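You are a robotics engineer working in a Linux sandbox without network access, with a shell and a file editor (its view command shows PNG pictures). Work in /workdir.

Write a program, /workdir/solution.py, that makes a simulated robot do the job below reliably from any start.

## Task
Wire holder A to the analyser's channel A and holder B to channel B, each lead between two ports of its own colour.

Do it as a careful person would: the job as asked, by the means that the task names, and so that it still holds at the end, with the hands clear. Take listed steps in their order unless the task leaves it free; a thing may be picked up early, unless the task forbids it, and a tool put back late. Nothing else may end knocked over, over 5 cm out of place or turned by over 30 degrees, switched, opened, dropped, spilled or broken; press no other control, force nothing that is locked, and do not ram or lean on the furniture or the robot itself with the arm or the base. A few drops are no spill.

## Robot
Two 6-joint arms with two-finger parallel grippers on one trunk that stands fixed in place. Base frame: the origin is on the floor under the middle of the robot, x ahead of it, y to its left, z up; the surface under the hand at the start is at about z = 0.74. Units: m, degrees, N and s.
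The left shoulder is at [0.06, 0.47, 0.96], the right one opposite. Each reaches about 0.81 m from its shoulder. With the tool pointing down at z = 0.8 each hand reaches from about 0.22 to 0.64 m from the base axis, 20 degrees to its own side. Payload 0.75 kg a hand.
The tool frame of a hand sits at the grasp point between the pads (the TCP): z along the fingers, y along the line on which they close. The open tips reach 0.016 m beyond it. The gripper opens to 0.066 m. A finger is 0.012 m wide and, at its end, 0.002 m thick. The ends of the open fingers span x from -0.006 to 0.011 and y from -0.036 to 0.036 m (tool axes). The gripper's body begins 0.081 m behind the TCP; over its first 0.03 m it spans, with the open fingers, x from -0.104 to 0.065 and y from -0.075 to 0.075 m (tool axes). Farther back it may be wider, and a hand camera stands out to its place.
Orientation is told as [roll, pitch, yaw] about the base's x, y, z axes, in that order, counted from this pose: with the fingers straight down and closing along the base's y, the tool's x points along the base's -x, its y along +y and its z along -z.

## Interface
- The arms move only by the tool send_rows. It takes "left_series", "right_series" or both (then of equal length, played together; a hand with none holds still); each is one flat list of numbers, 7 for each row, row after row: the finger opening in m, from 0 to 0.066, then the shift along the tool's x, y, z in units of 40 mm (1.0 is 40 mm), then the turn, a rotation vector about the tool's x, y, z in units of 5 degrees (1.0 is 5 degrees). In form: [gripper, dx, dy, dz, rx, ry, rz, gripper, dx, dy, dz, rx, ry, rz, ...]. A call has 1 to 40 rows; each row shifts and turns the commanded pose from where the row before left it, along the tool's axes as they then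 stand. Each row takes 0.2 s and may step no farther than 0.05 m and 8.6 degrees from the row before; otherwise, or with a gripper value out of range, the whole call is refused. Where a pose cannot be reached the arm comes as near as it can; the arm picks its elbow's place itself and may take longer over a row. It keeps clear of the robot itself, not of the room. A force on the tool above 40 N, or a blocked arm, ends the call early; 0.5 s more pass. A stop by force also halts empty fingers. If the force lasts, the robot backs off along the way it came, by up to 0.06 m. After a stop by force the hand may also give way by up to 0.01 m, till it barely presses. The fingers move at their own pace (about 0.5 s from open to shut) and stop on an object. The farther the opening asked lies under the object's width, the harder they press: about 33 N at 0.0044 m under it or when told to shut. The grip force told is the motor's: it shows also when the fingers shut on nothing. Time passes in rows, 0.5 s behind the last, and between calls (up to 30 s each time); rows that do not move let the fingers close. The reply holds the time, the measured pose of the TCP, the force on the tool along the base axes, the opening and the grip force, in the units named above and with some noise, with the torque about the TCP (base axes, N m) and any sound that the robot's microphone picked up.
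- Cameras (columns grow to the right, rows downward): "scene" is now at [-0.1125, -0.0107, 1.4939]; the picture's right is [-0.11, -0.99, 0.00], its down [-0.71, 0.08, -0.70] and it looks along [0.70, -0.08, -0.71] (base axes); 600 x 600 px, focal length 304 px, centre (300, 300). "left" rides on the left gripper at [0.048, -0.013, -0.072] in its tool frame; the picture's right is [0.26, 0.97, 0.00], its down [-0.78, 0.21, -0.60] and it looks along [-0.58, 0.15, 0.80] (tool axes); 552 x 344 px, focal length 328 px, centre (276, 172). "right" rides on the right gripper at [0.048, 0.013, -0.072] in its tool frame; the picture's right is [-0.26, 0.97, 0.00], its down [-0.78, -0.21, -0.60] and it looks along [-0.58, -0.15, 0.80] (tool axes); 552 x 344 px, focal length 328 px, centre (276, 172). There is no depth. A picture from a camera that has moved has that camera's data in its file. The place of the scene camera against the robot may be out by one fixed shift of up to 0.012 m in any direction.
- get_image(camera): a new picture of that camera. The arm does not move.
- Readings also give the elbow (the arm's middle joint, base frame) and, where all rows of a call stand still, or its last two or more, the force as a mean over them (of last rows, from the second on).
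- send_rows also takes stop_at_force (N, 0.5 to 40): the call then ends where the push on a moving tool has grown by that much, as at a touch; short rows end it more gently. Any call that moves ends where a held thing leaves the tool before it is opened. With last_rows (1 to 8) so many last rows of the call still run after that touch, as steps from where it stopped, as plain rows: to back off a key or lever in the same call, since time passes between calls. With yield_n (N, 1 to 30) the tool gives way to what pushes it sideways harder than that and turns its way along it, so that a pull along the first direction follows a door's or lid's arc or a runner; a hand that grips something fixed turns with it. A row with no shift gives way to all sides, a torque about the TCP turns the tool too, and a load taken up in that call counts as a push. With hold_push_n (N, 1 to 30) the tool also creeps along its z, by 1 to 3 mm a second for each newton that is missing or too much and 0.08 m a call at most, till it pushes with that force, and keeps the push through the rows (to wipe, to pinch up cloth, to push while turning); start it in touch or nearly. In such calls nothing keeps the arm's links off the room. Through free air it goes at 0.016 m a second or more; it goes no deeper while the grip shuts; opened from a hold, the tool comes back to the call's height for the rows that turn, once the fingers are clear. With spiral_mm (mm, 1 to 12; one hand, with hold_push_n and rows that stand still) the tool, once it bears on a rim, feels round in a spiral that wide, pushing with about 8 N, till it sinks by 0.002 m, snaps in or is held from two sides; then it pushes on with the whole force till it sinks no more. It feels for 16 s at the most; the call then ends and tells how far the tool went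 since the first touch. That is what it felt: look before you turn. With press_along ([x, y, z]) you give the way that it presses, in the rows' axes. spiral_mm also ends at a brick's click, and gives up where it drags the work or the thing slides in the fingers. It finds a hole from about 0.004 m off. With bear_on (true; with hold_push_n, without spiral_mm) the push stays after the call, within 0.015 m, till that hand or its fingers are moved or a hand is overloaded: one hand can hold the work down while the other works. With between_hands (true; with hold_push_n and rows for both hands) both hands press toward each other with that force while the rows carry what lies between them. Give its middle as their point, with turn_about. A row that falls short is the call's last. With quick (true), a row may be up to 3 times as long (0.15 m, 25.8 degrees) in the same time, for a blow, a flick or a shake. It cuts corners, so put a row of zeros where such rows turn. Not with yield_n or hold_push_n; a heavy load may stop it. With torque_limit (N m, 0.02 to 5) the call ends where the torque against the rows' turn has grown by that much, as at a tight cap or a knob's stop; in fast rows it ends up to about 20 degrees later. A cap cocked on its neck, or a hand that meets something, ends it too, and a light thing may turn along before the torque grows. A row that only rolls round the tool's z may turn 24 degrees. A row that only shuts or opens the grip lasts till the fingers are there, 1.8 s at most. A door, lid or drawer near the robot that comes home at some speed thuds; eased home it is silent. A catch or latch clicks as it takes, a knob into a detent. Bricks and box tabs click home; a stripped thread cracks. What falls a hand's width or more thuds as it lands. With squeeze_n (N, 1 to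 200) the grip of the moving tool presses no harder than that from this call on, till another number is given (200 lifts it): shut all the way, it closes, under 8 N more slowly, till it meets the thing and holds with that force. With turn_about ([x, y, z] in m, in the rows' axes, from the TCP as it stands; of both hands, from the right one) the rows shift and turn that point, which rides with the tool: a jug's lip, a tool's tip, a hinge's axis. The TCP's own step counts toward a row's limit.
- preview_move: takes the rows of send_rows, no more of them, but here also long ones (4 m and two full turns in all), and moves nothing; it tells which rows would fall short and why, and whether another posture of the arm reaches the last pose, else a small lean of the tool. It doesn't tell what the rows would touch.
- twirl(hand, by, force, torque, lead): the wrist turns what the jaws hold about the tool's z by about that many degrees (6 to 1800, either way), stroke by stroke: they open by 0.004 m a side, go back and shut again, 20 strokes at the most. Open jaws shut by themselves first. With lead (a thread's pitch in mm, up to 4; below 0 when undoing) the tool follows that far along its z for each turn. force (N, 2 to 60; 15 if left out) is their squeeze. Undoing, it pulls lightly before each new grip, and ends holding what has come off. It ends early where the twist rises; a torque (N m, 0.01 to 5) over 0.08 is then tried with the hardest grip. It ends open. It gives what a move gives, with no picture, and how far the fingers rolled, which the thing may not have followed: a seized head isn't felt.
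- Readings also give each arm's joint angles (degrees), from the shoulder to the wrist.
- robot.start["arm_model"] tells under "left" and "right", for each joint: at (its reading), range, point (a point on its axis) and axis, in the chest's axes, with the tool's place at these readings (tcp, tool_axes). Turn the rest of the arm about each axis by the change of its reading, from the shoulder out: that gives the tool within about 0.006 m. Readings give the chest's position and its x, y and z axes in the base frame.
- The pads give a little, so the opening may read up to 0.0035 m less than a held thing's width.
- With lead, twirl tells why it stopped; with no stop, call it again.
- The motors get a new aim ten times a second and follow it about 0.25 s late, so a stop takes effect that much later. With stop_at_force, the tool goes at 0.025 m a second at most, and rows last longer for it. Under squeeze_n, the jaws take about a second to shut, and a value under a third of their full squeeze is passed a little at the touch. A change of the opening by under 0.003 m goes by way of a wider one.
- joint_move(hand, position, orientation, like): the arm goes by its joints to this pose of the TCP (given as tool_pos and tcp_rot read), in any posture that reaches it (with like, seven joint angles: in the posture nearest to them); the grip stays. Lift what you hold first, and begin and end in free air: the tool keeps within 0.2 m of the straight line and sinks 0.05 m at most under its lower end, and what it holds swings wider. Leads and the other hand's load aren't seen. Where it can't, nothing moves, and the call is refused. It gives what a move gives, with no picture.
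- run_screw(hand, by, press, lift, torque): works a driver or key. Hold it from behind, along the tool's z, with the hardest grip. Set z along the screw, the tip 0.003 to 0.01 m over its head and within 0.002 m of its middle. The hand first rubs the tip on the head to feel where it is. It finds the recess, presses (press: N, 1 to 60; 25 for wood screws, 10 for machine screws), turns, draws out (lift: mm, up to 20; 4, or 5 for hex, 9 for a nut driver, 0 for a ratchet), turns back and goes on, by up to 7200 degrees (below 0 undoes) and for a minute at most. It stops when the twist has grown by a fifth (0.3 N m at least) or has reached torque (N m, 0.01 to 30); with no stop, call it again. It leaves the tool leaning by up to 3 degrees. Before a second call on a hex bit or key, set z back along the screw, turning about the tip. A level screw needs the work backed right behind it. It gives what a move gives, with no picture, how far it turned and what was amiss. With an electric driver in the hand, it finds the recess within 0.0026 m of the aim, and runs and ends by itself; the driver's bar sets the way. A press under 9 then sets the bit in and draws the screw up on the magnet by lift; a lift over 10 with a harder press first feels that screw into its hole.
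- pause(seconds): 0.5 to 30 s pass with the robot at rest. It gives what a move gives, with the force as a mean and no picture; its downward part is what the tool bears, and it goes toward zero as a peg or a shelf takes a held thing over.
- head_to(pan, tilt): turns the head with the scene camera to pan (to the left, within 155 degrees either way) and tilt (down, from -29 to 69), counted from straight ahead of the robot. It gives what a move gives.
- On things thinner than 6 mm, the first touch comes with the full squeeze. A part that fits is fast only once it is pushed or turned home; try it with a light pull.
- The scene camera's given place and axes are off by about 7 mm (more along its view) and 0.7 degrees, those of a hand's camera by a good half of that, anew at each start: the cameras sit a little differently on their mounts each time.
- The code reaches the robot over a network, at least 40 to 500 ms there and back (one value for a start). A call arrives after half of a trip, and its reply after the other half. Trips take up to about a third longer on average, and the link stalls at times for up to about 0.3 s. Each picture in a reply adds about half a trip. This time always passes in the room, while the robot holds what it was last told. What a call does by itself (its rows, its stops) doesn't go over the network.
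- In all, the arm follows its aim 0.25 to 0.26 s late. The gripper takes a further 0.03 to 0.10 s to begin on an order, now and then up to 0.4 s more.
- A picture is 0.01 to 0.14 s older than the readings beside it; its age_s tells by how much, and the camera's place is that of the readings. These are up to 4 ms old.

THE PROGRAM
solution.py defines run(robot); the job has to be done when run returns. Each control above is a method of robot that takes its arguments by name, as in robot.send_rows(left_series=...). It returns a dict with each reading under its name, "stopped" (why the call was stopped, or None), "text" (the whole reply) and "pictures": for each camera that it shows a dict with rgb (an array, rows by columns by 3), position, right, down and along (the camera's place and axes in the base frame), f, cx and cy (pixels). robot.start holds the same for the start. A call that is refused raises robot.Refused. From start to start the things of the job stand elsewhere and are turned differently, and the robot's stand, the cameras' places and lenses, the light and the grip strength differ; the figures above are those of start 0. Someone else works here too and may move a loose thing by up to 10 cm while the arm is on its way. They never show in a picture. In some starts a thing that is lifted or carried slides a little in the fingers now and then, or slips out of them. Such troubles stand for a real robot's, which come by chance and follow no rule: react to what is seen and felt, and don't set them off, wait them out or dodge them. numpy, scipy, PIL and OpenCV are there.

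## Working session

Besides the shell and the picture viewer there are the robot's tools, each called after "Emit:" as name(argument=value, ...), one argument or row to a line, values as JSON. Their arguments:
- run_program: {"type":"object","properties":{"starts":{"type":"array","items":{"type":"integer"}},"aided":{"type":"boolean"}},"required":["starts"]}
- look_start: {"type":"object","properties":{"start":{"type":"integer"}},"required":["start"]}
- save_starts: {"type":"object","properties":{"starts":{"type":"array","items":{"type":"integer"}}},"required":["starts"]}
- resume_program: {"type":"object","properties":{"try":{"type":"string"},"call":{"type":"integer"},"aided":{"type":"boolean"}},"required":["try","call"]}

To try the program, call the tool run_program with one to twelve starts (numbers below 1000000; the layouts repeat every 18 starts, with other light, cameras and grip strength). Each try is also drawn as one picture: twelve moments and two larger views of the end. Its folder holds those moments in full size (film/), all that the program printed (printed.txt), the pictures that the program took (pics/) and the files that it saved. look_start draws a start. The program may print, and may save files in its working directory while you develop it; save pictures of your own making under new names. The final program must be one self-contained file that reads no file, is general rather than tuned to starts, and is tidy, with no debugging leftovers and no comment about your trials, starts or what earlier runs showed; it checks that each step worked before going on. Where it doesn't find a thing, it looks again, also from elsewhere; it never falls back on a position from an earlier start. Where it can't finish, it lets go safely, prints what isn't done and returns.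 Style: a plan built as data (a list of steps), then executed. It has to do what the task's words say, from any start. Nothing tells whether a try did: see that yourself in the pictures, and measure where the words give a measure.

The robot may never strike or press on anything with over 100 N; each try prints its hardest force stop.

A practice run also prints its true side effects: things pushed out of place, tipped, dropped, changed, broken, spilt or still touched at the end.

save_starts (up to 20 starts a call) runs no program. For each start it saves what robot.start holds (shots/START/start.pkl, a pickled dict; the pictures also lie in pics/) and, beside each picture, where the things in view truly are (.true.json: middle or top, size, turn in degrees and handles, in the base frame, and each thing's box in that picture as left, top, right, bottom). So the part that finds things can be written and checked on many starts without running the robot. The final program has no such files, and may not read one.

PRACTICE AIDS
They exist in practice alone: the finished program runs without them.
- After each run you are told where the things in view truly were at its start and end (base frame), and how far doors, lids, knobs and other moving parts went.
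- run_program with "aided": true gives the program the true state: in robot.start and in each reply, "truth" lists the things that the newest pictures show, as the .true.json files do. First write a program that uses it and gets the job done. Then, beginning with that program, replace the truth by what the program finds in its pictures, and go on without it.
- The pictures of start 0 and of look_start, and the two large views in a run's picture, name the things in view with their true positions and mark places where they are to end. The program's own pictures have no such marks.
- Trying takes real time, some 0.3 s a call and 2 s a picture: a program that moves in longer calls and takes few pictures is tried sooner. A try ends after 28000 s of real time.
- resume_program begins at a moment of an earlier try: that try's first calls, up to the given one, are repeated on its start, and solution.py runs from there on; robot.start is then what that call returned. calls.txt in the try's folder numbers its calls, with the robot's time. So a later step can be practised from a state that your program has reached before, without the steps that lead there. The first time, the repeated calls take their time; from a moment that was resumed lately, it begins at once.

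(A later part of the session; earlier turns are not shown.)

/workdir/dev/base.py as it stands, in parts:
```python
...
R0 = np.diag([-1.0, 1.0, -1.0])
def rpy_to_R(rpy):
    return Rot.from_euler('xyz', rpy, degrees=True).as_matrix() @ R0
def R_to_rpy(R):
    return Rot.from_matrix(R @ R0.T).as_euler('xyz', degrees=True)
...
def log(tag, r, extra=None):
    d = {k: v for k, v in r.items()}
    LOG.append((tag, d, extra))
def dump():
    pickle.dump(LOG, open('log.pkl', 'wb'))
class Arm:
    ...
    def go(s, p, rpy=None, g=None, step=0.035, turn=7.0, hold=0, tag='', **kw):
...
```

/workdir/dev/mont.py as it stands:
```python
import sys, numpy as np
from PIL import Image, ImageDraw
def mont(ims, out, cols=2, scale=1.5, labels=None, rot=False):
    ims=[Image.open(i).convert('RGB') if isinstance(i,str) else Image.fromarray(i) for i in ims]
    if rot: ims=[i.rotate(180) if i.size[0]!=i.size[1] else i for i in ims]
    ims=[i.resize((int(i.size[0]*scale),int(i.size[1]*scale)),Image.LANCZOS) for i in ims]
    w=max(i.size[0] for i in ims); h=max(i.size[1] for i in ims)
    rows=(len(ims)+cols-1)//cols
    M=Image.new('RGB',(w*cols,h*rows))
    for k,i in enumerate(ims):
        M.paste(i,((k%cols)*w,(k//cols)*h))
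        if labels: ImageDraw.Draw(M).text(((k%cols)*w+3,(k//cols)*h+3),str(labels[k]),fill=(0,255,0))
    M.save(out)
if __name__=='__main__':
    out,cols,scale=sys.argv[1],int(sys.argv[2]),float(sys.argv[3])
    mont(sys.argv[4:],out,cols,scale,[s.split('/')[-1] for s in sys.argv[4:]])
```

View /tmp/a.png

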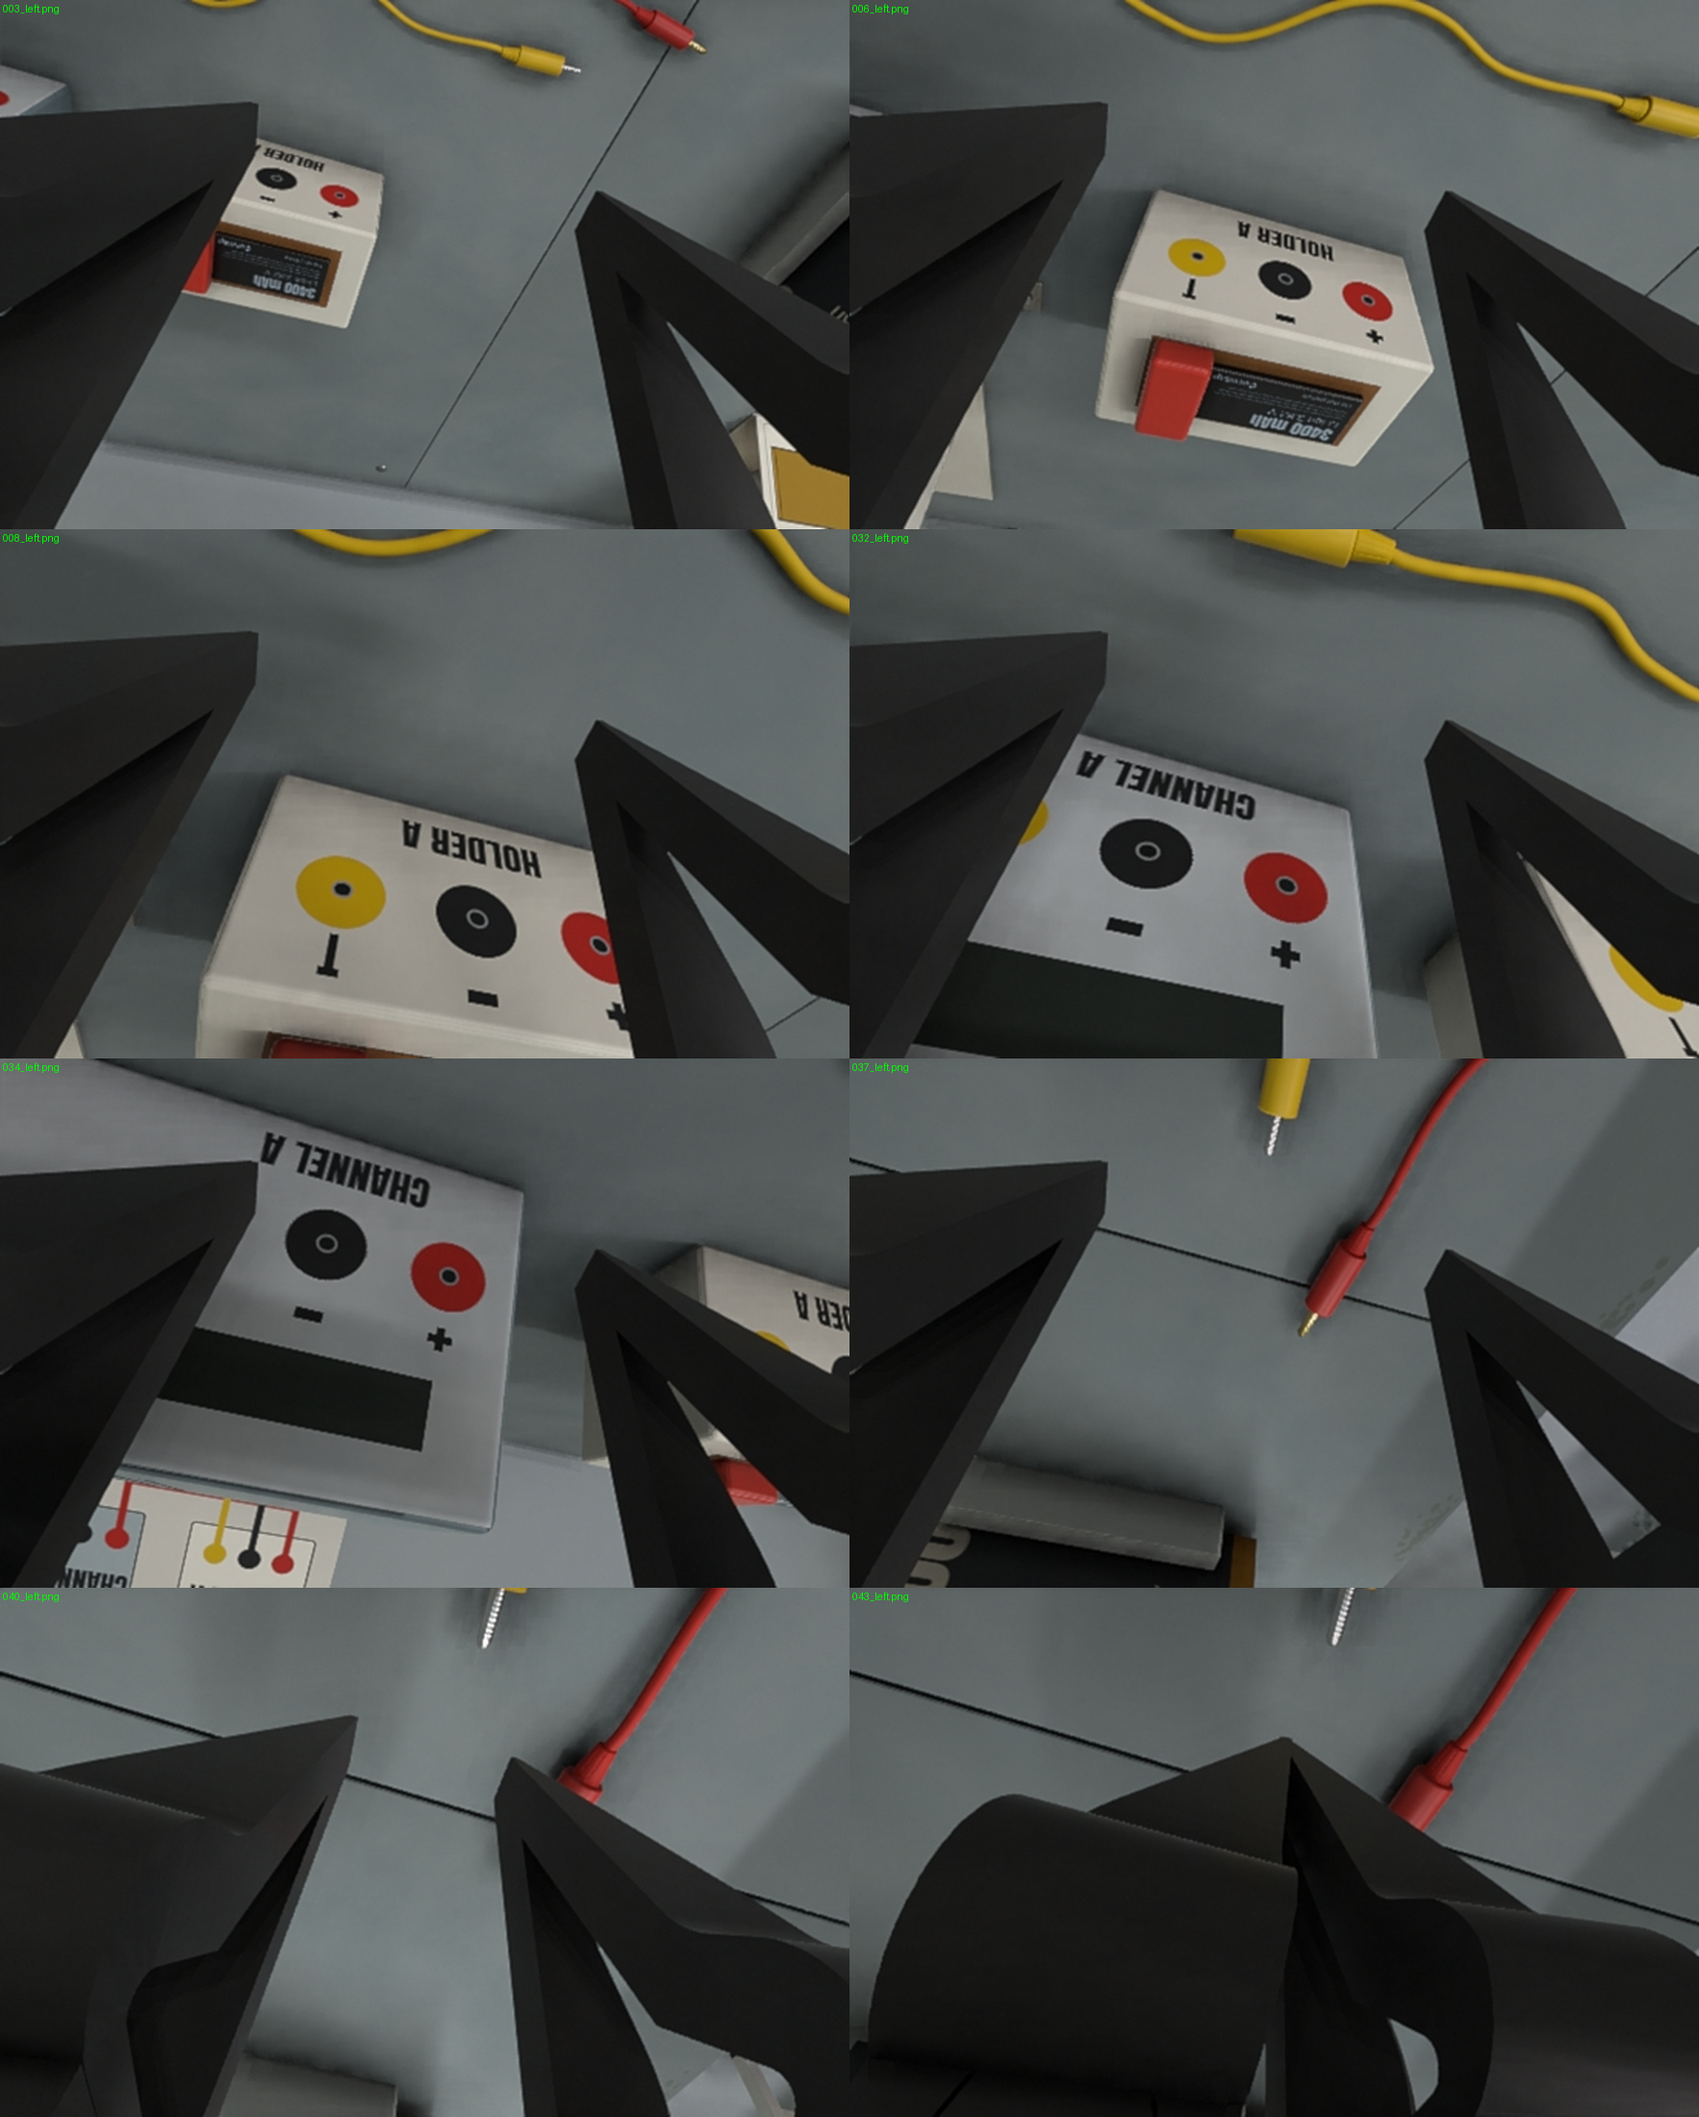

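```bash
cd /workdir; cat > dev/kin0.py <<'EOF'
import pickle, numpy as np, sys
sys.path.insert(0,'dev')
from base import *
np.set_printoptions(precision=4,suppress=True,linewidth=200)
IDX=[0,1,3,4,5,6]
def zero_model(m):
    pts=np.array(m['point'])[IDX]; ax=np.array(m['axis'])[IDX]; ax/=np.linalg.norm(ax,axis=1)[:,None]
    at=np.radians(np.array(m['at'])[IDX])
    R=np.eye(3); t=np.zeros(3); P=[];A=[]
    for i in range(6):
        P.append(R@pts[i]+t); A.append(R@ax[i])
        Q=Rot.from_rotvec(-ax[i]*at[i]).as_matrix()
        t=t+R@(pts[i]-Q@pts[i]); R=R@Q
    return np.array(P),np.array(A),R@np.array(m['tcp'])+t,R@np.array(m['tool_axes']).T
if __name__=='__main__':
  for i in [0,1,5]:
    s=pickle.load(open(f'shots/{i}/start.pkl','rb'))
    for side in ['left','right']:
        P,A,p,R=zero_model(s['arm_model'][side])
        print(i,side,s['chest position']); 
        if i==0: print(np.hstack([P,A]),p,'\n',R)
        else: print(P[-1],p)
  for i in range(18):
    s=pickle.load(open(f'shots/{i}/start.pkl','rb'))
    out=[]
    for side in ['left','right']:
        c=s['pictures'][side]; Rt=rpy_to_R(s[side+'_tcp_rot']); p=np.array(s[side+'_tool_pos'])
        out+=[Rt.T@(c['position']-p), Rt.T@c['along'], c['f']]
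    print(i,*out,s['pictures']['scene']['f'],s['pictures']['scene']['position'],s['chest position'],s['head pan, tilt'])
EOF
python3 dev/kin0.py
```

```text
0 left [-0.0, -0.0002, 0.9599]
[[ 0.06    0.47   -0.0481  0.      0.     -1.    ]
 [ 0.06    0.47    0.      0.0001  1.      0.    ]
 [ 0.1195  0.47    0.3     0.0001  1.      0.    ]
 [ 0.1195  0.47    0.5001  0.0001 -0.     -1.    ]
 [ 0.1195  0.47    0.6     0.0001  1.      0.    ]
 [ 0.1195  0.4701  0.7047  0.0001 -0.     -1.    ]] [0.1195 0.47   0.7997] 
 [[ 1.      0.0007 -0.0009]
 [-0.0008  1.      0.    ]
 [ 0.0009 -0.0001  1.    ]]
0 right [-0.0, -0.0002, 0.9599]
[[ 0.06   -0.47   -0.048   0.      0.      1.    ]
 [ 0.06   -0.47    0.     -0.      1.      0.    ]
 [ 0.1195 -0.47    0.3    -0.      1.     -0.    ]
 [ 0.1196 -0.47    0.5001 -0.     -0.0001  1.    ]
 [ 0.1196 -0.47    0.6    -0.      1.      0.0001]
 [ 0.1196 -0.47    0.7047  0.0001 -0.0001  1.    ]] [ 0.1195 -0.47    0.7997] 
 [[ 1.     -0.0009 -0.0007]
 [ 0.0009  1.     -0.0001]
 [ 0.0007  0.      1.    ]]
1 left [0.0001, 0.0001, 0.96]
[0.1195 0.4701 0.7047] [0.1194 0.4701 0.7997]
1 right [0.0001, 0.0001, 0.96]
[ 0.1195 -0.47    0.7048] [ 0.1195 -0.4701  0.7997]
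5 left [-0.0002, -0.0, 0.96]
[0.1195 0.4701 0.7047] [0.1194 0.47   0.7997]
5 right [-0.0002, -0.0, 0.96]
[ 0.1195 -0.47    0.7047] [ 0.1194 -0.47    0.7997]
0 [ 0.0484 -0.0128 -0.0725] [-0.5769  0.1508  0.8027] 327.7 [ 0.0475  0.0132 -0.0728] [-0.5761 -0.154   0.8028] 327.7 304.0 [-0.1125 -0.0107  1.4939] [-0.0, -0.0002, 0.9599] [-6.5, 45.5]
1 [ 0.0483 -0.0133 -0.0722] [-0.576   0.1524  0.8032] 327.7 [ 0.0478  0.0133 -0.0728] [-0.5762 -0.154   0.8026] 327.7 287.4 [-0.1228 -0.0074  1.4801] [0.0001, 0.0001, 0.96] [-5.0, 54.3]
2 [ 0.0474 -0.0121 -0.0716] [-0.578   0.1516  0.8018] 327.7 [ 0.0495  0.0127 -0.0726] [-0.5785 -0.1543  0.8009] 327.7 269.1 [-0.1149 -0.0128  1.4908] [-0.0, -0.0, 0.96] [-7.9, 47.4]
3 [ 0.0478 -0.0128 -0.0718] [-0.5773  0.154   0.8019] 327.7 [ 0.0483  0.014  -0.0728] [-0.5774 -0.1519  0.8022] 327.7 276.4 [-0.1181 -0.013   1.4864] [-0.0001, 0.0001, 0.96] [-8.3, 50.1]
4 [ 0.0486 -0.0127 -0.0728] [-0.5759  0.152   0.8033] 327.7 [ 0.0475  0.0128 -0.0727] [-0.5759 -0.1537  0.8029] 327.7 257.8 [-0.1168 -0.0114  1.488 ] [0.0001, 0.0001, 0.9601] [-7.2, 49.2]
5 [ 0.0483 -0.0131 -0.0725] [-0.5754  0.1531  0.8034] 327.7 [ 0.0479  0.0136 -0.0726] [-0.5752 -0.1524  0.8037] 327.7 265.9 [-0.1229 -0.0126  1.4807] [-0.0002, -0.0, 0.96] [-8.6, 53.9]
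6 [ 0.048  -0.013  -0.0727] [-0.5764  0.1554  0.8023] 327.7 [ 0.0477  0.0133 -0.0728] [-0.5765 -0.1506  0.803 ] 327.7 297.3 [-0.1116 -0.0072  1.4948] [-0.0001, -0.0002, 0.9601] [-4.3, 44.9]
7 [ 0.0485 -0.0132 -0.0725] [-0.5756  0.1537  0.8032] 327.7 [ 0.0477  0.0135 -0.0727] [-0.5753 -0.1518  0.8037] 327.7 257.3 [-0.1145 -0.0218  1.4939] [0.0001, -0.0, 0.96] [-13.3, 45.5]
8 [ 0.0484 -0.0131 -0.0726] [-0.5762  0.1522  0.803 ] 327.7 [ 0.0482  0.0138 -0.0727] [-0.5749 -0.1539  0.8035] 327.7 230.1 [-0.1109 -0.0084  1.4961] [-0.0002, -0.0001, 0.96] [-5.0, 44.2]
9 [ 0.0487 -0.0128 -0.0727] [-0.5773  0.1507  0.8024] 327.7 [ 0.0474  0.013  -0.0728] [-0.5772 -0.1546  0.8018] 327.7 309.6 [-0.1204 -0.0107  1.4832] [-0.0002, -0.0, 0.96] [-7.0, 52.2]
10 [ 0.0485 -0.0131 -0.0725] [-0.5768  0.1536  0.8023] 327.7 [ 0.0476  0.0128 -0.073 ] [-0.5776 -0.1525  0.802 ] 327.7 237.7 [-0.1131 -0.0183  1.4949] [0.0001, -0.0001, 0.9599] [-11.0, 45.0]
11 [ 0.048  -0.0125 -0.0724] [-0.5773  0.1542  0.8018] 327.7 [ 0.0491  0.0127 -0.0726] [-0.5767 -0.1521  0.8026] 327.7 307.2 [-0.1209 -0.0115  1.4828] [-0.0, 0.0002, 0.9601] [-7.6, 52.5]
12 [ 0.0484 -0.0127 -0.0726] [-0.5756  0.1535  0.8032] 327.7 [ 0.0486  0.012  -0.0725] [-0.5756 -0.1524  0.8034] 327.7 237.9 [-0.1329 -0.0113  1.4705] [0.0001, 0.0002, 0.96] [-8.6, 61.2]
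13 [ 0.0485 -0.013  -0.0724] [-0.5766  0.1518  0.8027] 327.7 [ 0.0475  0.013  -0.0727] [-0.5764 -0.1529  0.8026] 327.7 309.9 [-0.1172 -0.0124  1.4875] [-0.0002, 0.0, 0.96] [-7.8, 49.5]
14 [ 0.05   -0.0133 -0.071 ] [-0.5779  0.1523  0.8017] 327.7 [ 0.0491  0.0132 -0.073 ] [-0.5773 -0.1532  0.802 ] 327.7 231.1 [-0.1286 -0.0013  1.4737] [0.0, -0.0, 0.9602] [-1.0, 58.8]
15 [ 0.0488 -0.0131 -0.0726] [-0.5766  0.1539  0.8024] 327.7 [ 0.0473  0.0127 -0.0728] [-0.5766 -0.152   0.8028] 327.7 237.3 [-0.132  -0.0097  1.4711] [-0.0001, -0.0, 0.96] [-7.4, 60.8]
16 [ 0.0481 -0.0132 -0.0726] [-0.5766  0.1522  0.8028] 327.7 [ 0.049   0.0131 -0.0727] [-0.5776 -0.1537  0.8018] 327.7 229.0 [-0.1145 -0.0239  1.4947] [0.0001, -0.0, 0.9601] [-14.4, 45.1]
17 [ 0.0483 -0.013  -0.0727] [-0.5764  0.1537  0.8026] 327.7 [ 0.0484  0.0136 -0.0729] [-0.5762 -0.1526  0.8029] 327.7 262.2 [-0.1108 -0.0099  1.4967] [0.0001, -0.0001, 0.9601] [-5.9, 43.9]
```

```bash
cd /workdir; python3 dev/mont.py /tmp/a.png 4 0.8 $(for i in 1 2 3 7 9 10 12 15; do echo shots/$i/pics/000_left.png shots/$i/pics/000_right.png; done)
```

```text
(no output)
```

View /tmp/a.png

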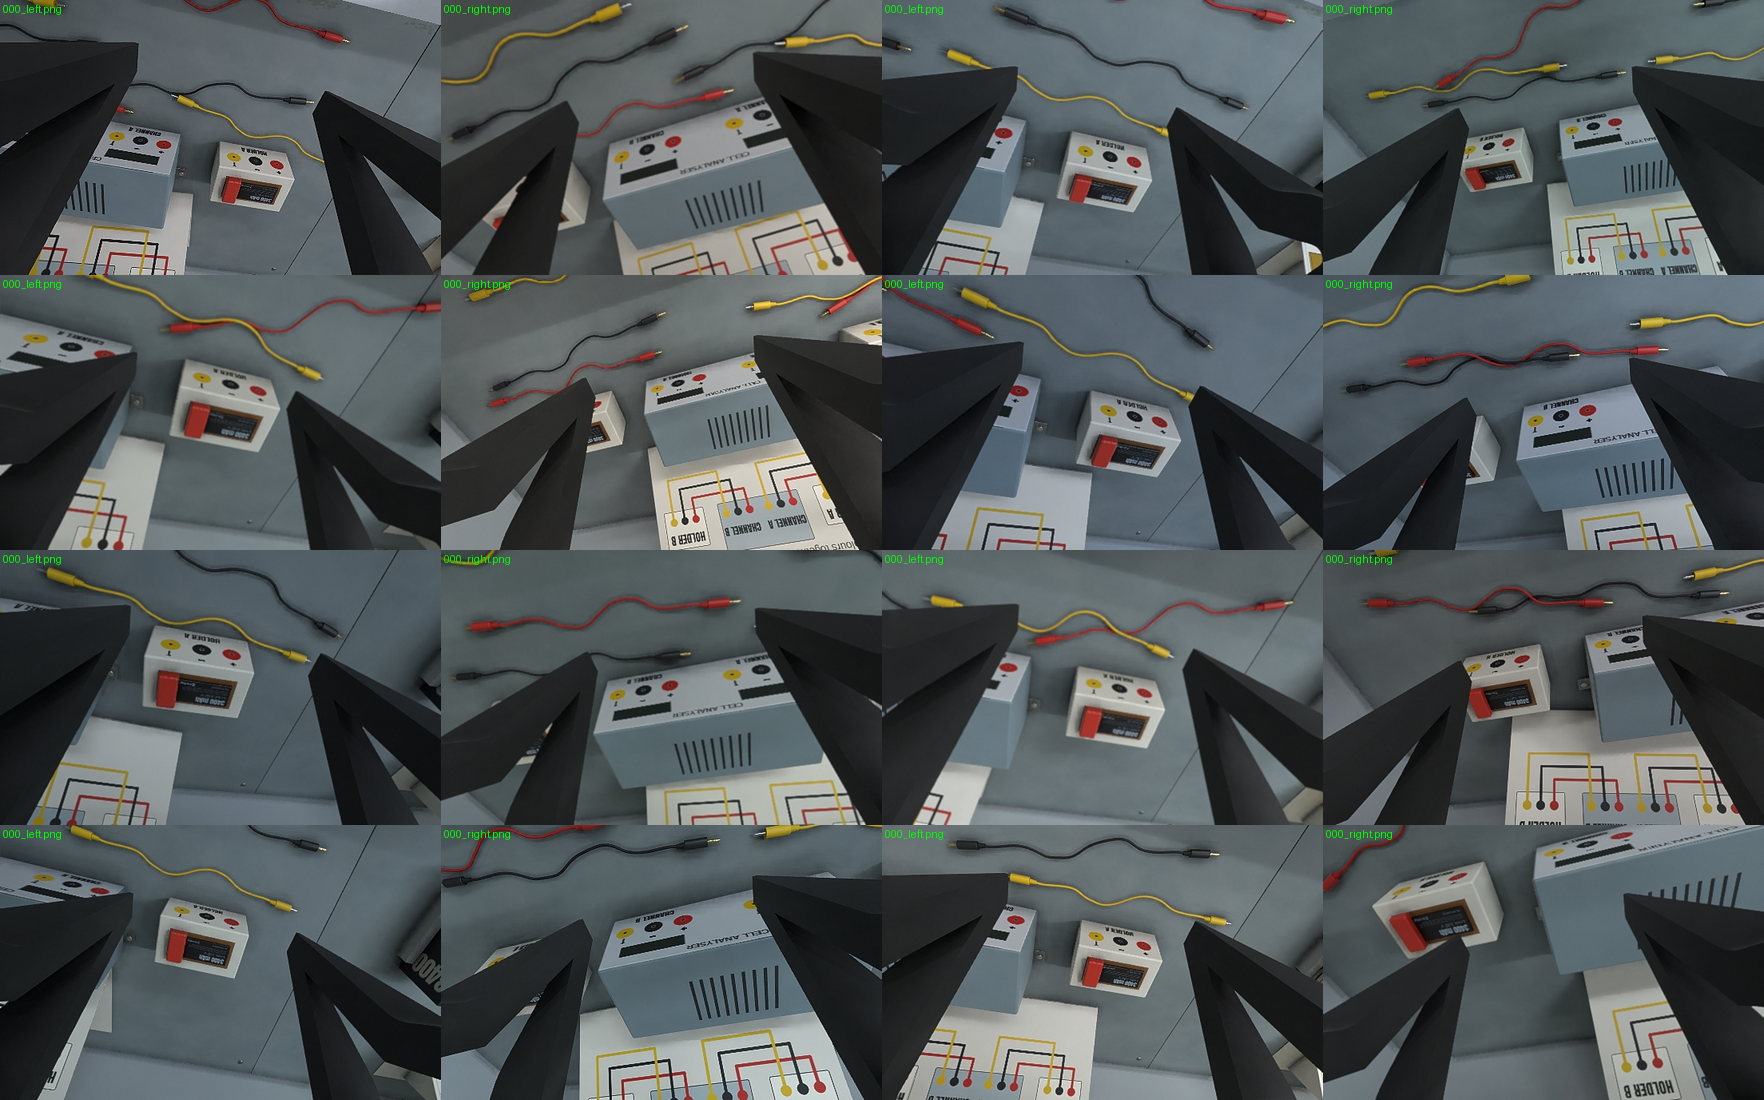

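```bash
cd /workdir; cat > dev/kin.py <<'EOF'
import numpy as np
from scipy.spatial.transform import Rotation as Rot
SIGN = {'left': -1.0, 'right': 1.0}
def Rz(a):
    c, s = np.cos(a), np.sin(a); return np.array([[c, -s, 0], [s, c, 0], [0, 0, 1.0]])
def Ry(a):
    c, s = np.cos(a), np.sin(a); return np.array([[c, 0, s], [0, 1.0, 0], [-s, 0, c]])
def shoulder(side): return np.array([0.06, -0.47 * SIGN[side], 0.96])
L_OFF, L_UP, L_FORE, L_HAND = 0.0595, 0.3, 0.3, 0.1997
def chain(side, q):
    R1 = Rz(q[0]); R2 = R1 @ Ry(q[1]); R3 = R2 @ Ry(q[2]); R4 = R3 @ Rz(q[3]); R5 = R4 @ Ry(q[4]); R6 = R5 @ Rz(q[5])
    s = shoulder(side); e = s + R2 @ [L_OFF, 0, L_UP]; w = e + R3[:, 2] * L_FORE; p = w + R6[:, 2] * L_HAND
    return np.array([s, s, e, w, w, w]), np.array([R1[:, 2], R2[:, 1], R3[:, 1], R4[:, 2], R5[:, 1], R6[:, 2]]), p, R6
def fk(side, q): return chain(side, q)[2:]
def ik(side, p, R):
    w = p - R[:, 2] * L_HAND - shoulder(side)
    a1 = np.arctan2(w[1], w[0]); r = np.hypot(w[0], w[1]); d = np.hypot(r, w[2]); u = np.hypot(L_OFF, L_UP); b = np.arctan2(L_OFF, L_UP)
    c = (d * d - u * u - L_FORE ** 2) / (2 * u * L_FORE)
    if abs(c) > 1: return None
    e = np.arccos(c)
    a2 = np.arctan2(r, w[2]) - np.arctan2(L_FORE * np.sin(e), u + L_FORE * c) - b
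    a3 = e + b
    M = (Rz(a1) @ Ry(a2 + a3)).T @ R
    a5 = np.arccos(np.clip(M[2, 2], -1, 1)); a4 = np.arctan2(M[1, 2], M[0, 2]); a6 = np.arctan2(M[2, 1], -M[2, 0])
    return np.array([a1, a2, a3, a4, a5, a6])
def reading_q(side, r):
    j = np.radians(np.array(r[side + '_joint angles'])[[0, 1, 3, 4, 5, 6]]); s = SIGN[side]
    return j * [s, 1, 1, s, 1, s]
EOF
python3 -c "
import sys,pickle; sys.path.insert(0,'dev')
from base import *; from kin import *
np.set_printoptions(precision=2,suppress=True,linewidth=200)
L=pickle.load(open('runs/003_start0/log.pkl','rb'))
last=None
for t,r,e in L:
    if e:
        sd=e['side']; q=reading_q(sd,r); qm=ik(sd,np.array(r[sd+'_tool_pos']),rpy_to_R(r[sd+'_tcp_rot'])); qc=ik(sd,e['p'],e['R'])
        print(t,np.degrees(q),np.degrees(qm-q),np.degrees(q-qc)); last=r
    elif t=='pic' and 'left' in r['pictures']:
        c=r['pictures']['left']; Rt=rpy_to_R(last['left_tcp_rot']); p=np.array(last['left_tool_pos'])
        print('   cam',Rt.T@(c['position']-p)*1000, Rt.T@c['along']*100,Rt.T@c['right']*100,c['age_s'])
c=[r for t,r,e in L if t=='pic' and 'scene' in r['pictures']][0]['pictures']['scene']
from PIL import Image
Image.fromarray(c['rgb'][190:400,130:480]).resize((1750,1050),Image.BICUBIC).save('/tmp/a.png')
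"
```

```text
away [  4.9 -21.5 113.8   0.3  88.5   4.7] [-0.05 -0.02  0.06 -0.03 -0.06  0.04] [ 0.14  0.84 -0.53  0.3   0.49 -0.06]
a [-34.5   7.8  92.9  -0.2  80.5 -34.5] [ 0.01  0.02 -0.04  0.04 -0.07 -0.06] [ 0.01  1.35 -0.58 -0.2   0.43  0.01]
   cam [ 49.39 -12.08 -72.56] [-57.72  14.77  80.32] [25.27 96.75  0.37] 0.124
b [-40.4  28.1  83.8  -0.3  68.  -40.1] [ 0.03 -0.01  0.03 -0.02 -0.03 -0.05] [ 0.33 -0.91  0.51 -0.3   0.3   0.63]
   cam [ 48.1  -13.66 -71.85] [-57.77  15.12  80.21] [25.55 96.68  0.18] 0.11
c [-38.6  39.3  80.6  -0.3  60.1 -38.3] [ 0.01 -0.04 -0.05 -0.04 -0.02 -0.02] [-0.12 -0.88  0.54 -0.3   0.34  0.18]
   cam [ 48.1  -13.16 -72.25] [-57.84  15.08  80.17] [25.51 96.69  0.22] 0.126
dx [-38.5  39.5  80.3  -0.3  60.  -38.2] [-0.02 -0.04  0.03 -0.06 -0.03 -0.04] [-0.09 -0.82  0.5  -0.3   0.12  0.21]
dx [-38.4  39.7  79.8  -0.3  60.  -38.1] [-0.04 -0.03  0.04  0.06 -0.05 -0.12] [-0.06 -0.76  0.26 -0.3  -0.01  0.24]
dx [-38.4  39.8  79.7  -0.3  60.  -38.1] [-0.   -0.06  0.02 -0.03 -0.07 -0.04] [-0.13 -0.79  0.43 -0.3  -0.14  0.17]
dx [-38.3  39.9  79.5  -0.3  60.  -38. ] [-0.02 -0.   -0.01 -0.03  0.01 -0.06] [-0.1  -0.83  0.49 -0.3  -0.26  0.2 ]
dx [-38.3  40.   79.2  -0.3  60.1 -38. ] [ 0.01  0.09 -0.06 -0.03  0.06 -0.02] [-0.17 -0.87  0.46 -0.3  -0.29  0.13]
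dy [-38.2  40.2  79.1  -0.3  60.2 -37.9] [ 0.03 -0.02 -0.   -0.03 -0.09 -0.  ] [-0.16 -0.56  0.15 -0.3  -0.09  0.14]
dy [-38.1  40.2  79.1  -0.3  60.2 -37.8] [ 0.05  0.02 -0.01 -0.03 -0.11 -0.08] [-0.15 -0.45 -0.06 -0.3   0.01  0.15]
dy [-38.   40.2  79.1  -0.3  60.2 -37.7] [ 0.    0.02  0.02 -0.03 -0.14 -0.13] [-0.15 -0.35 -0.26 -0.3   0.11  0.15]
dy [-37.9  40.2  79.2  -0.3  60.2 -37.6] [ 0.02 -0.    0.09 -0.01 -0.15 -0.13] [-0.14 -0.24 -0.37 -0.3   0.21  0.16]
dy [-37.8  40.2  79.3  -0.4  60.1 -37.6] [-0.05  0.08 -0.11  0.11  0.1  -0.1 ] [-0.13 -0.13 -0.47 -0.4   0.21  0.07]
dz [-37.8  40.2  79.4  -0.4  60.1 -37.5] [ 0.02  0.08 -0.06  0.03  0.03  0.  ] [-0.13 -0.03 -0.35 -0.4   0.08  0.17]
dz [-37.8  40.3  79.4  -0.4  60.1 -37.5] [ 0.02 -0.03 -0.01  0.04 -0.   -0.1 ] [-0.13  0.17 -0.32 -0.4  -0.05  0.17]
dz [-37.8  40.3  79.4  -0.4  60.1 -37.5] [ 0.04 -0.04  0.03  0.04 -0.04 -0.08] [-0.13  0.27 -0.29 -0.4  -0.18  0.17]
dz [-37.8  40.3  79.4  -0.4  60.3 -37.5] [ 0.01 -0.04  0.05  0.08  0.03 -0.13] [-0.13  0.37 -0.26 -0.4  -0.11  0.17]
dz [-37.8  40.3  79.4  -0.4  60.4 -37.5] [ 0.01 -0.05  0.05  0.08 -0.06 -0.13] [-0.13  0.47 -0.23 -0.4  -0.14  0.17]
still [-37.8  40.2  79.4  -0.4  60.4 -37.5] [ 0.02  0.04  0.07  0.08 -0.07 -0.12] [-0.13  0.37 -0.23 -0.4  -0.14  0.17]
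still [-37.8  40.2  79.4  -0.4  60.4 -37.5] [ 0.02  0.03  0.07  0.08 -0.06 -0.12] [-0.13  0.37 -0.23 -0.4  -0.14  0.17]
still [-37.8  40.2  79.4  -0.4  60.4 -37.5] [ 0.02  0.03  0.07  0.08 -0.06 -0.12] [-0.13  0.37 -0.23 -0.4  -0.14  0.17]Traceback (most recent call last):
  File "<string>", line 10, in <module>
    print(t,np.degrees(q),np.degrees(qm-q),np.degrees(q-qc)); last=r
                                                      ~^~~
TypeError: unsupported operand type(s) for -: 'float' and 'NoneType'
```

View /tmp/a.png

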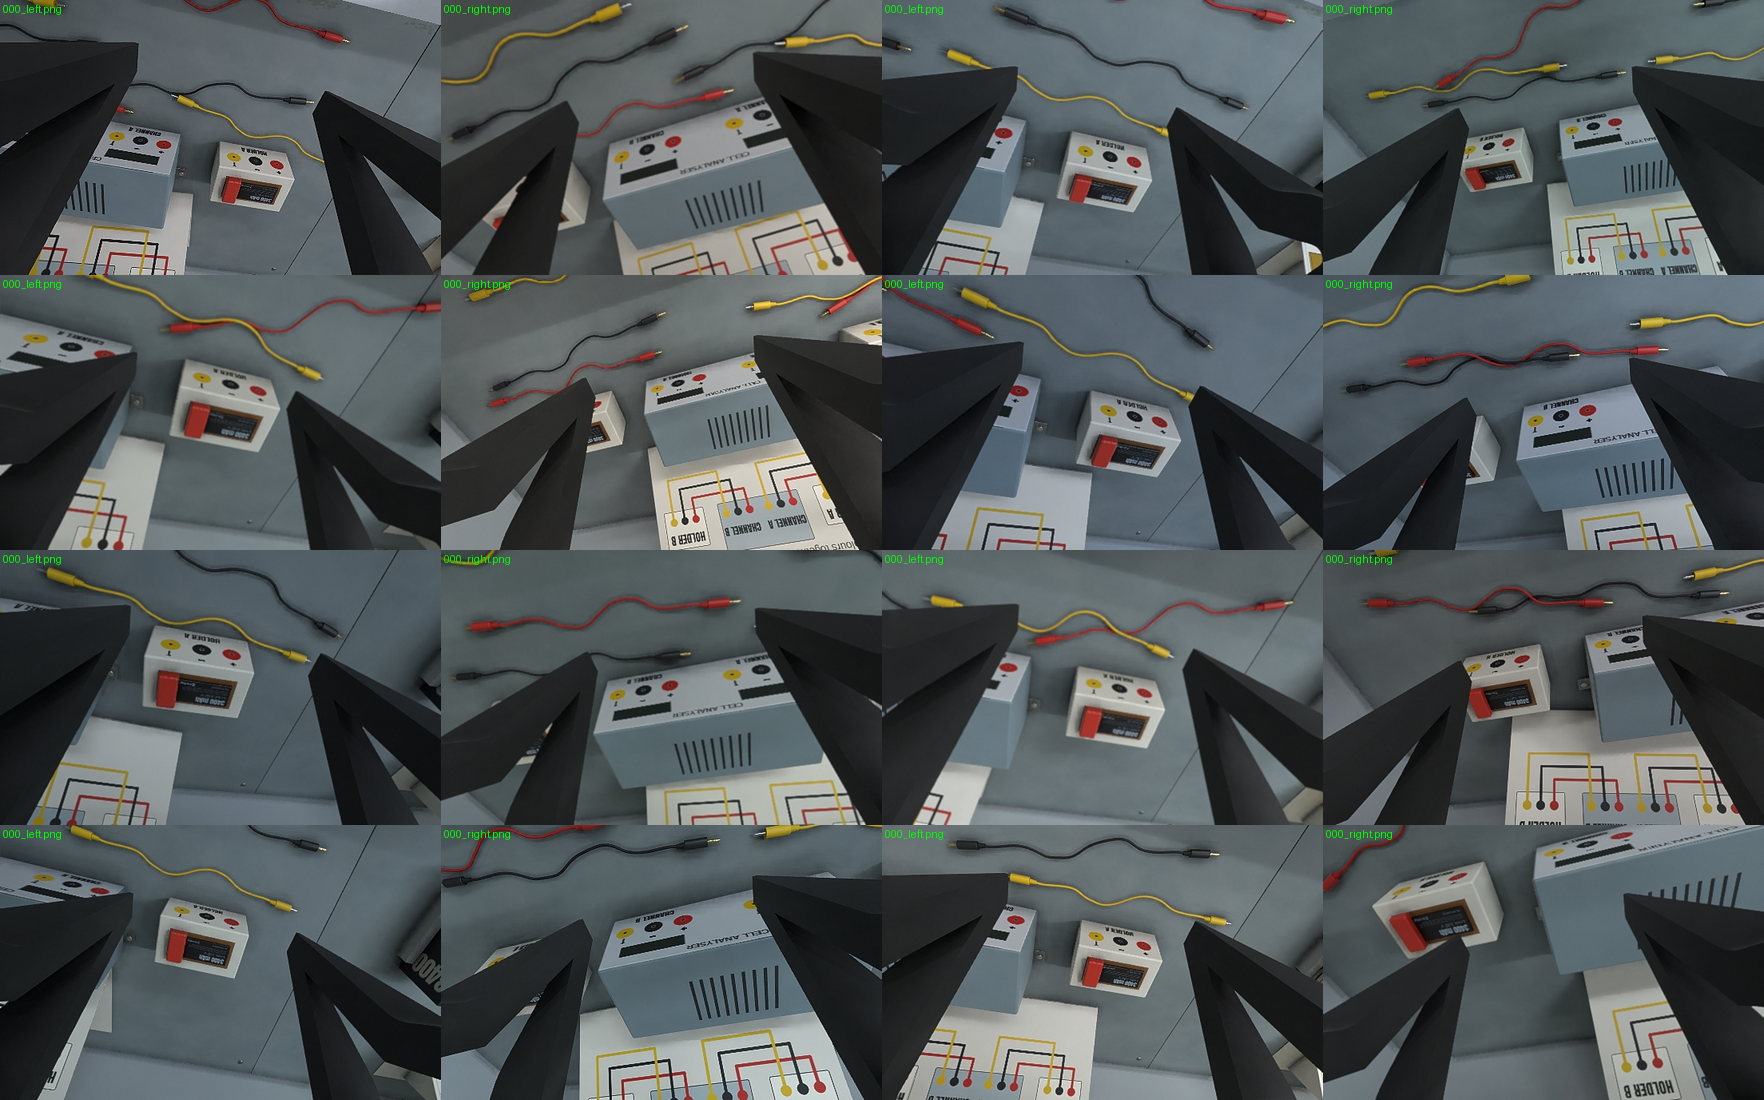

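```bash
cd /workdir; python3 -c "
import sys,pickle; sys.path.insert(0,'dev')
from base import *; from kin import *
L=pickle.load(open('runs/003_start0/log.pkl','rb'))
c=[r for t,r,e in L if t=='pic' and 'scene' in r['pictures']][0]['pictures']['scene']
from PIL import Image
Image.fromarray(c['rgb'][240:400,130:480]).resize((1750,800),Image.BICUBIC).save('/tmp/a.png')
import cv2
rgb=c['rgb'].astype(float)
for name,m in [('red',(rgb[...,0]>1.8*rgb[...,1])&(rgb[...,0]>70)),('yel',(rgb[...,1]>1.8*rgb[...,2])&(rgb[...,0]>90))]:
    n,lab,st,cen=cv2.connectedComponentsWithStats(m.astype(np.uint8))
    for i in range(1,n):
        u,v=cen[i]
        if st[i,4]>12 and 295<v<330 and u>170:
            d=c['along']+c['right']*(u-300)/c['f']+c['down']*(v-300)/c['f']
            print(name,np.round(cen[i],1),st[i,2:],np.round(c['position']+d*(0.775-c['position'][2])/d[2],3))
"
```

```text
red [220.2 302.2] [  9  13 107] [0.609 0.172 0.775]
red [383.6 308.5] [ 6  4 19] [ 0.52  -0.354  0.775]
red [319.5 313.5] [ 6  4 22] [ 0.522 -0.145  0.775]
red [264.5 317.9] [ 6  4 19] [0.524 0.029 0.775]
red [196.3 323. ] [ 7  3 19] [0.527 0.239 0.775]
red [402.7 325.8] [12  6 39] [ 0.444 -0.39   0.775]
yel [408.5 306.5] [ 6  4 18] [ 0.52  -0.437  0.775]
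yel [344.8 311.5] [ 6  4 19] [ 0.522 -0.227  0.775]
yel [290.4 315.8] [ 6  4 18] [ 0.523 -0.052  0.775]
yel [223.3 321. ] [ 7  3 19] [0.525 0.156 0.775]
```

View /tmp/a.png

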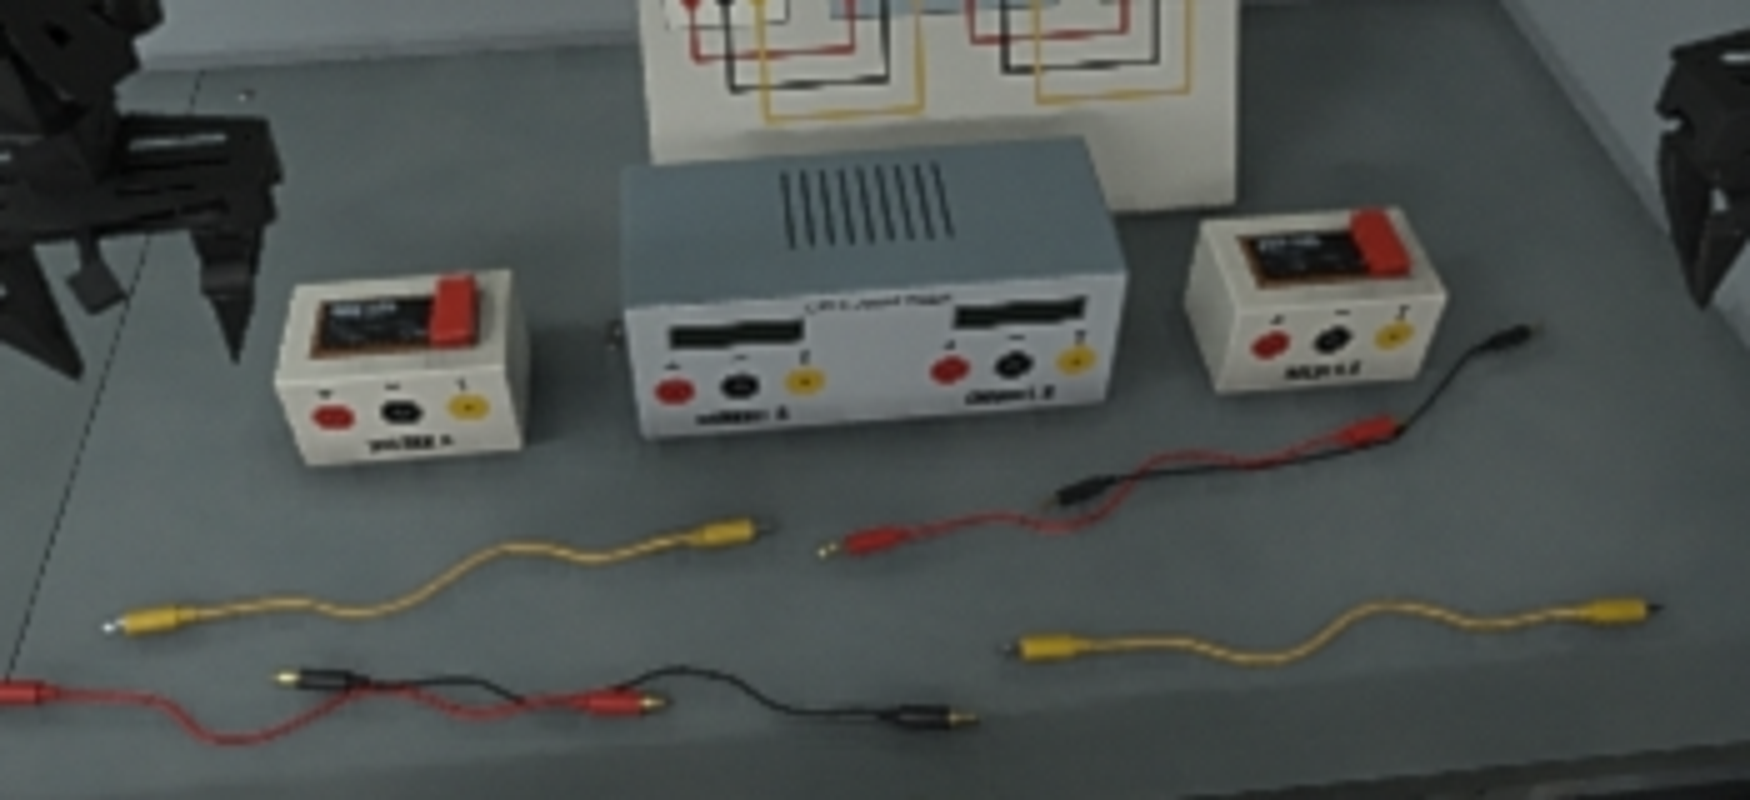

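```bash
cd /workdir; cat > dev/scene0.py <<'EOF'
import cv2
def ray(c, uv):
    uv = np.asarray(uv, float)
    return c['along'] + np.multiply.outer((uv[..., 0] - c['cx']) / c['f'], c['right']) + np.multiply.outer((uv[..., 1] - c['cy']) / c['f'], c['down'])
def on_plane(c, uv, z):
    d = ray(c, uv); return c['position'] + d * ((z - c['position'][2]) / d[..., 2])[..., None]
def scene_groups(c, z=0.785):
    rgb = c['rgb'].astype(float); r, g, b = rgb.transpose(2, 0, 1); grey = rgb.mean(2)
    blobs = {}
    for name, m in [('red', (r > 1.5 * g) & (r > 1.5 * b) & (r > 50)), ('yel', (g > 1.4 * b) & (r > 1.4 * b) & (r < 1.5 * g) & (r > 60))]:
        n, lab, st, cen = cv2.connectedComponentsWithStats(m.astype(np.uint8))
        blobs[name] = [cen[i] for i in range(1, n) if 4 <= st[i, 4] <= 70 and st[i, 2] < 11]
    out = []
    at = lambda u: cv2.getRectSubPix(grey.astype(np.float32), (1, 1), (float(u[0]), float(u[1])))[0, 0]
    for a in blobs['red']:
        for y in blobs['yel']:
            A, Y = on_plane(c, a, z), on_plane(c, y, z); d = Y - A
            if abs(np.linalg.norm(d) - 0.08) < 0.01 and d[1] < -0.06 and A[0] < 0.75:
                q = min(at(a * .75 + y * .25), at(a * .25 + y * .75))
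                if at((a + y) / 2) < 0.6 * q: out.append(((A + Y) / 2, d / np.linalg.norm(d)))
    return sorted(out, key=lambda t: -t[0][1])
EOF
cat dev/base.py dev/kin.py dev/scene0.py > solution.py; cat >> solution.py <<'EOF'
def pose_R(yaw, tilt, roll=0):
    return Rz(np.radians(yaw)) @ Ry(-np.radians(tilt)) @ Rot.from_euler('x', roll, degrees=True).as_matrix() @ R0
def ok(side, p, R):
    q = ik(side, p, R)
    if q is None: return False
    q = np.degrees(q)
    return -60 < q[1] < 66 and q[2] > 20 and q[2] < 170 and 15 < q[4] < 120 and abs(q[3]) < 100 and abs(q[5]) < 165
def run(robot):
    arms = {s: Arm(robot, s) for s in ['left', 'right']}
    log('start', robot.start)
    def pic(c):
        r = robot.get_image(camera=c); log('pic', r); return r
    park = {'left': [0.28, 0.45, 1.08], 'right': [0.28, -0.47, 1.08]}
    for s, a in arms.items(): a.go(park[s], [0, 0, 0], tag='park')
    G = scene_groups(pic('scene')['pictures']['scene'])
    print(G)
    rng = np.random.default_rng(1)
    for side, a in arms.items():
        gs = G[:2] if side == 'left' else G[-2:]
        k = 0
        cam = np.array([0.048, -0.013 if side == 'left' else 0.013, -0.072])
        while k < 45:
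            g = gs[k % 2][0]
            yaw = rng.uniform(-25, 25) if k < 20 else rng.uniform(-100, 100); tilt = rng.uniform(0, 45)
            R = pose_R(yaw, tilt, rng.uniform(-5, 5))
            d = R @ (np.array([-0.58 , 0, 0.8]) + rng.uniform(-1, 1, 3) * [0.3, 0.3, 0] + [0.1, 0, 0] - cam * [0, 10, 0]); d /= np.linalg.norm(d)
            p = g - d * rng.uniform(0.17, 0.33) - R @ cam
            if abs(yaw) > 55:
                p = np.array([g[0] - rng.uniform(0.1, 0.16), p[1], p[2]])
            if p[2] < 0.80 or p[0] > g[0] - 0.07 or p[0] < 0.28 or not ok(side, p, R): continue
            if abs(yaw) > 30 and p[2] < 0.85: continue
            if not all(ok(side, a.p + (p - a.p) * t, a.R @ Rot.from_rotvec(Rot.from_matrix(a.R.T @ R).as_rotvec() * t).as_matrix()) for t in np.linspace(0.1, 1, 10)): continue
            a.go(p, R_to_rpy(R), hold=3, tag='cal'); pic(side); k += 1
        a.go(a.p + [0, 0, 0.05], tag='up'); a.go(park[side], [0, 0, 0], tag='park')
    dump()
EOF
```

```text
(no output)
```

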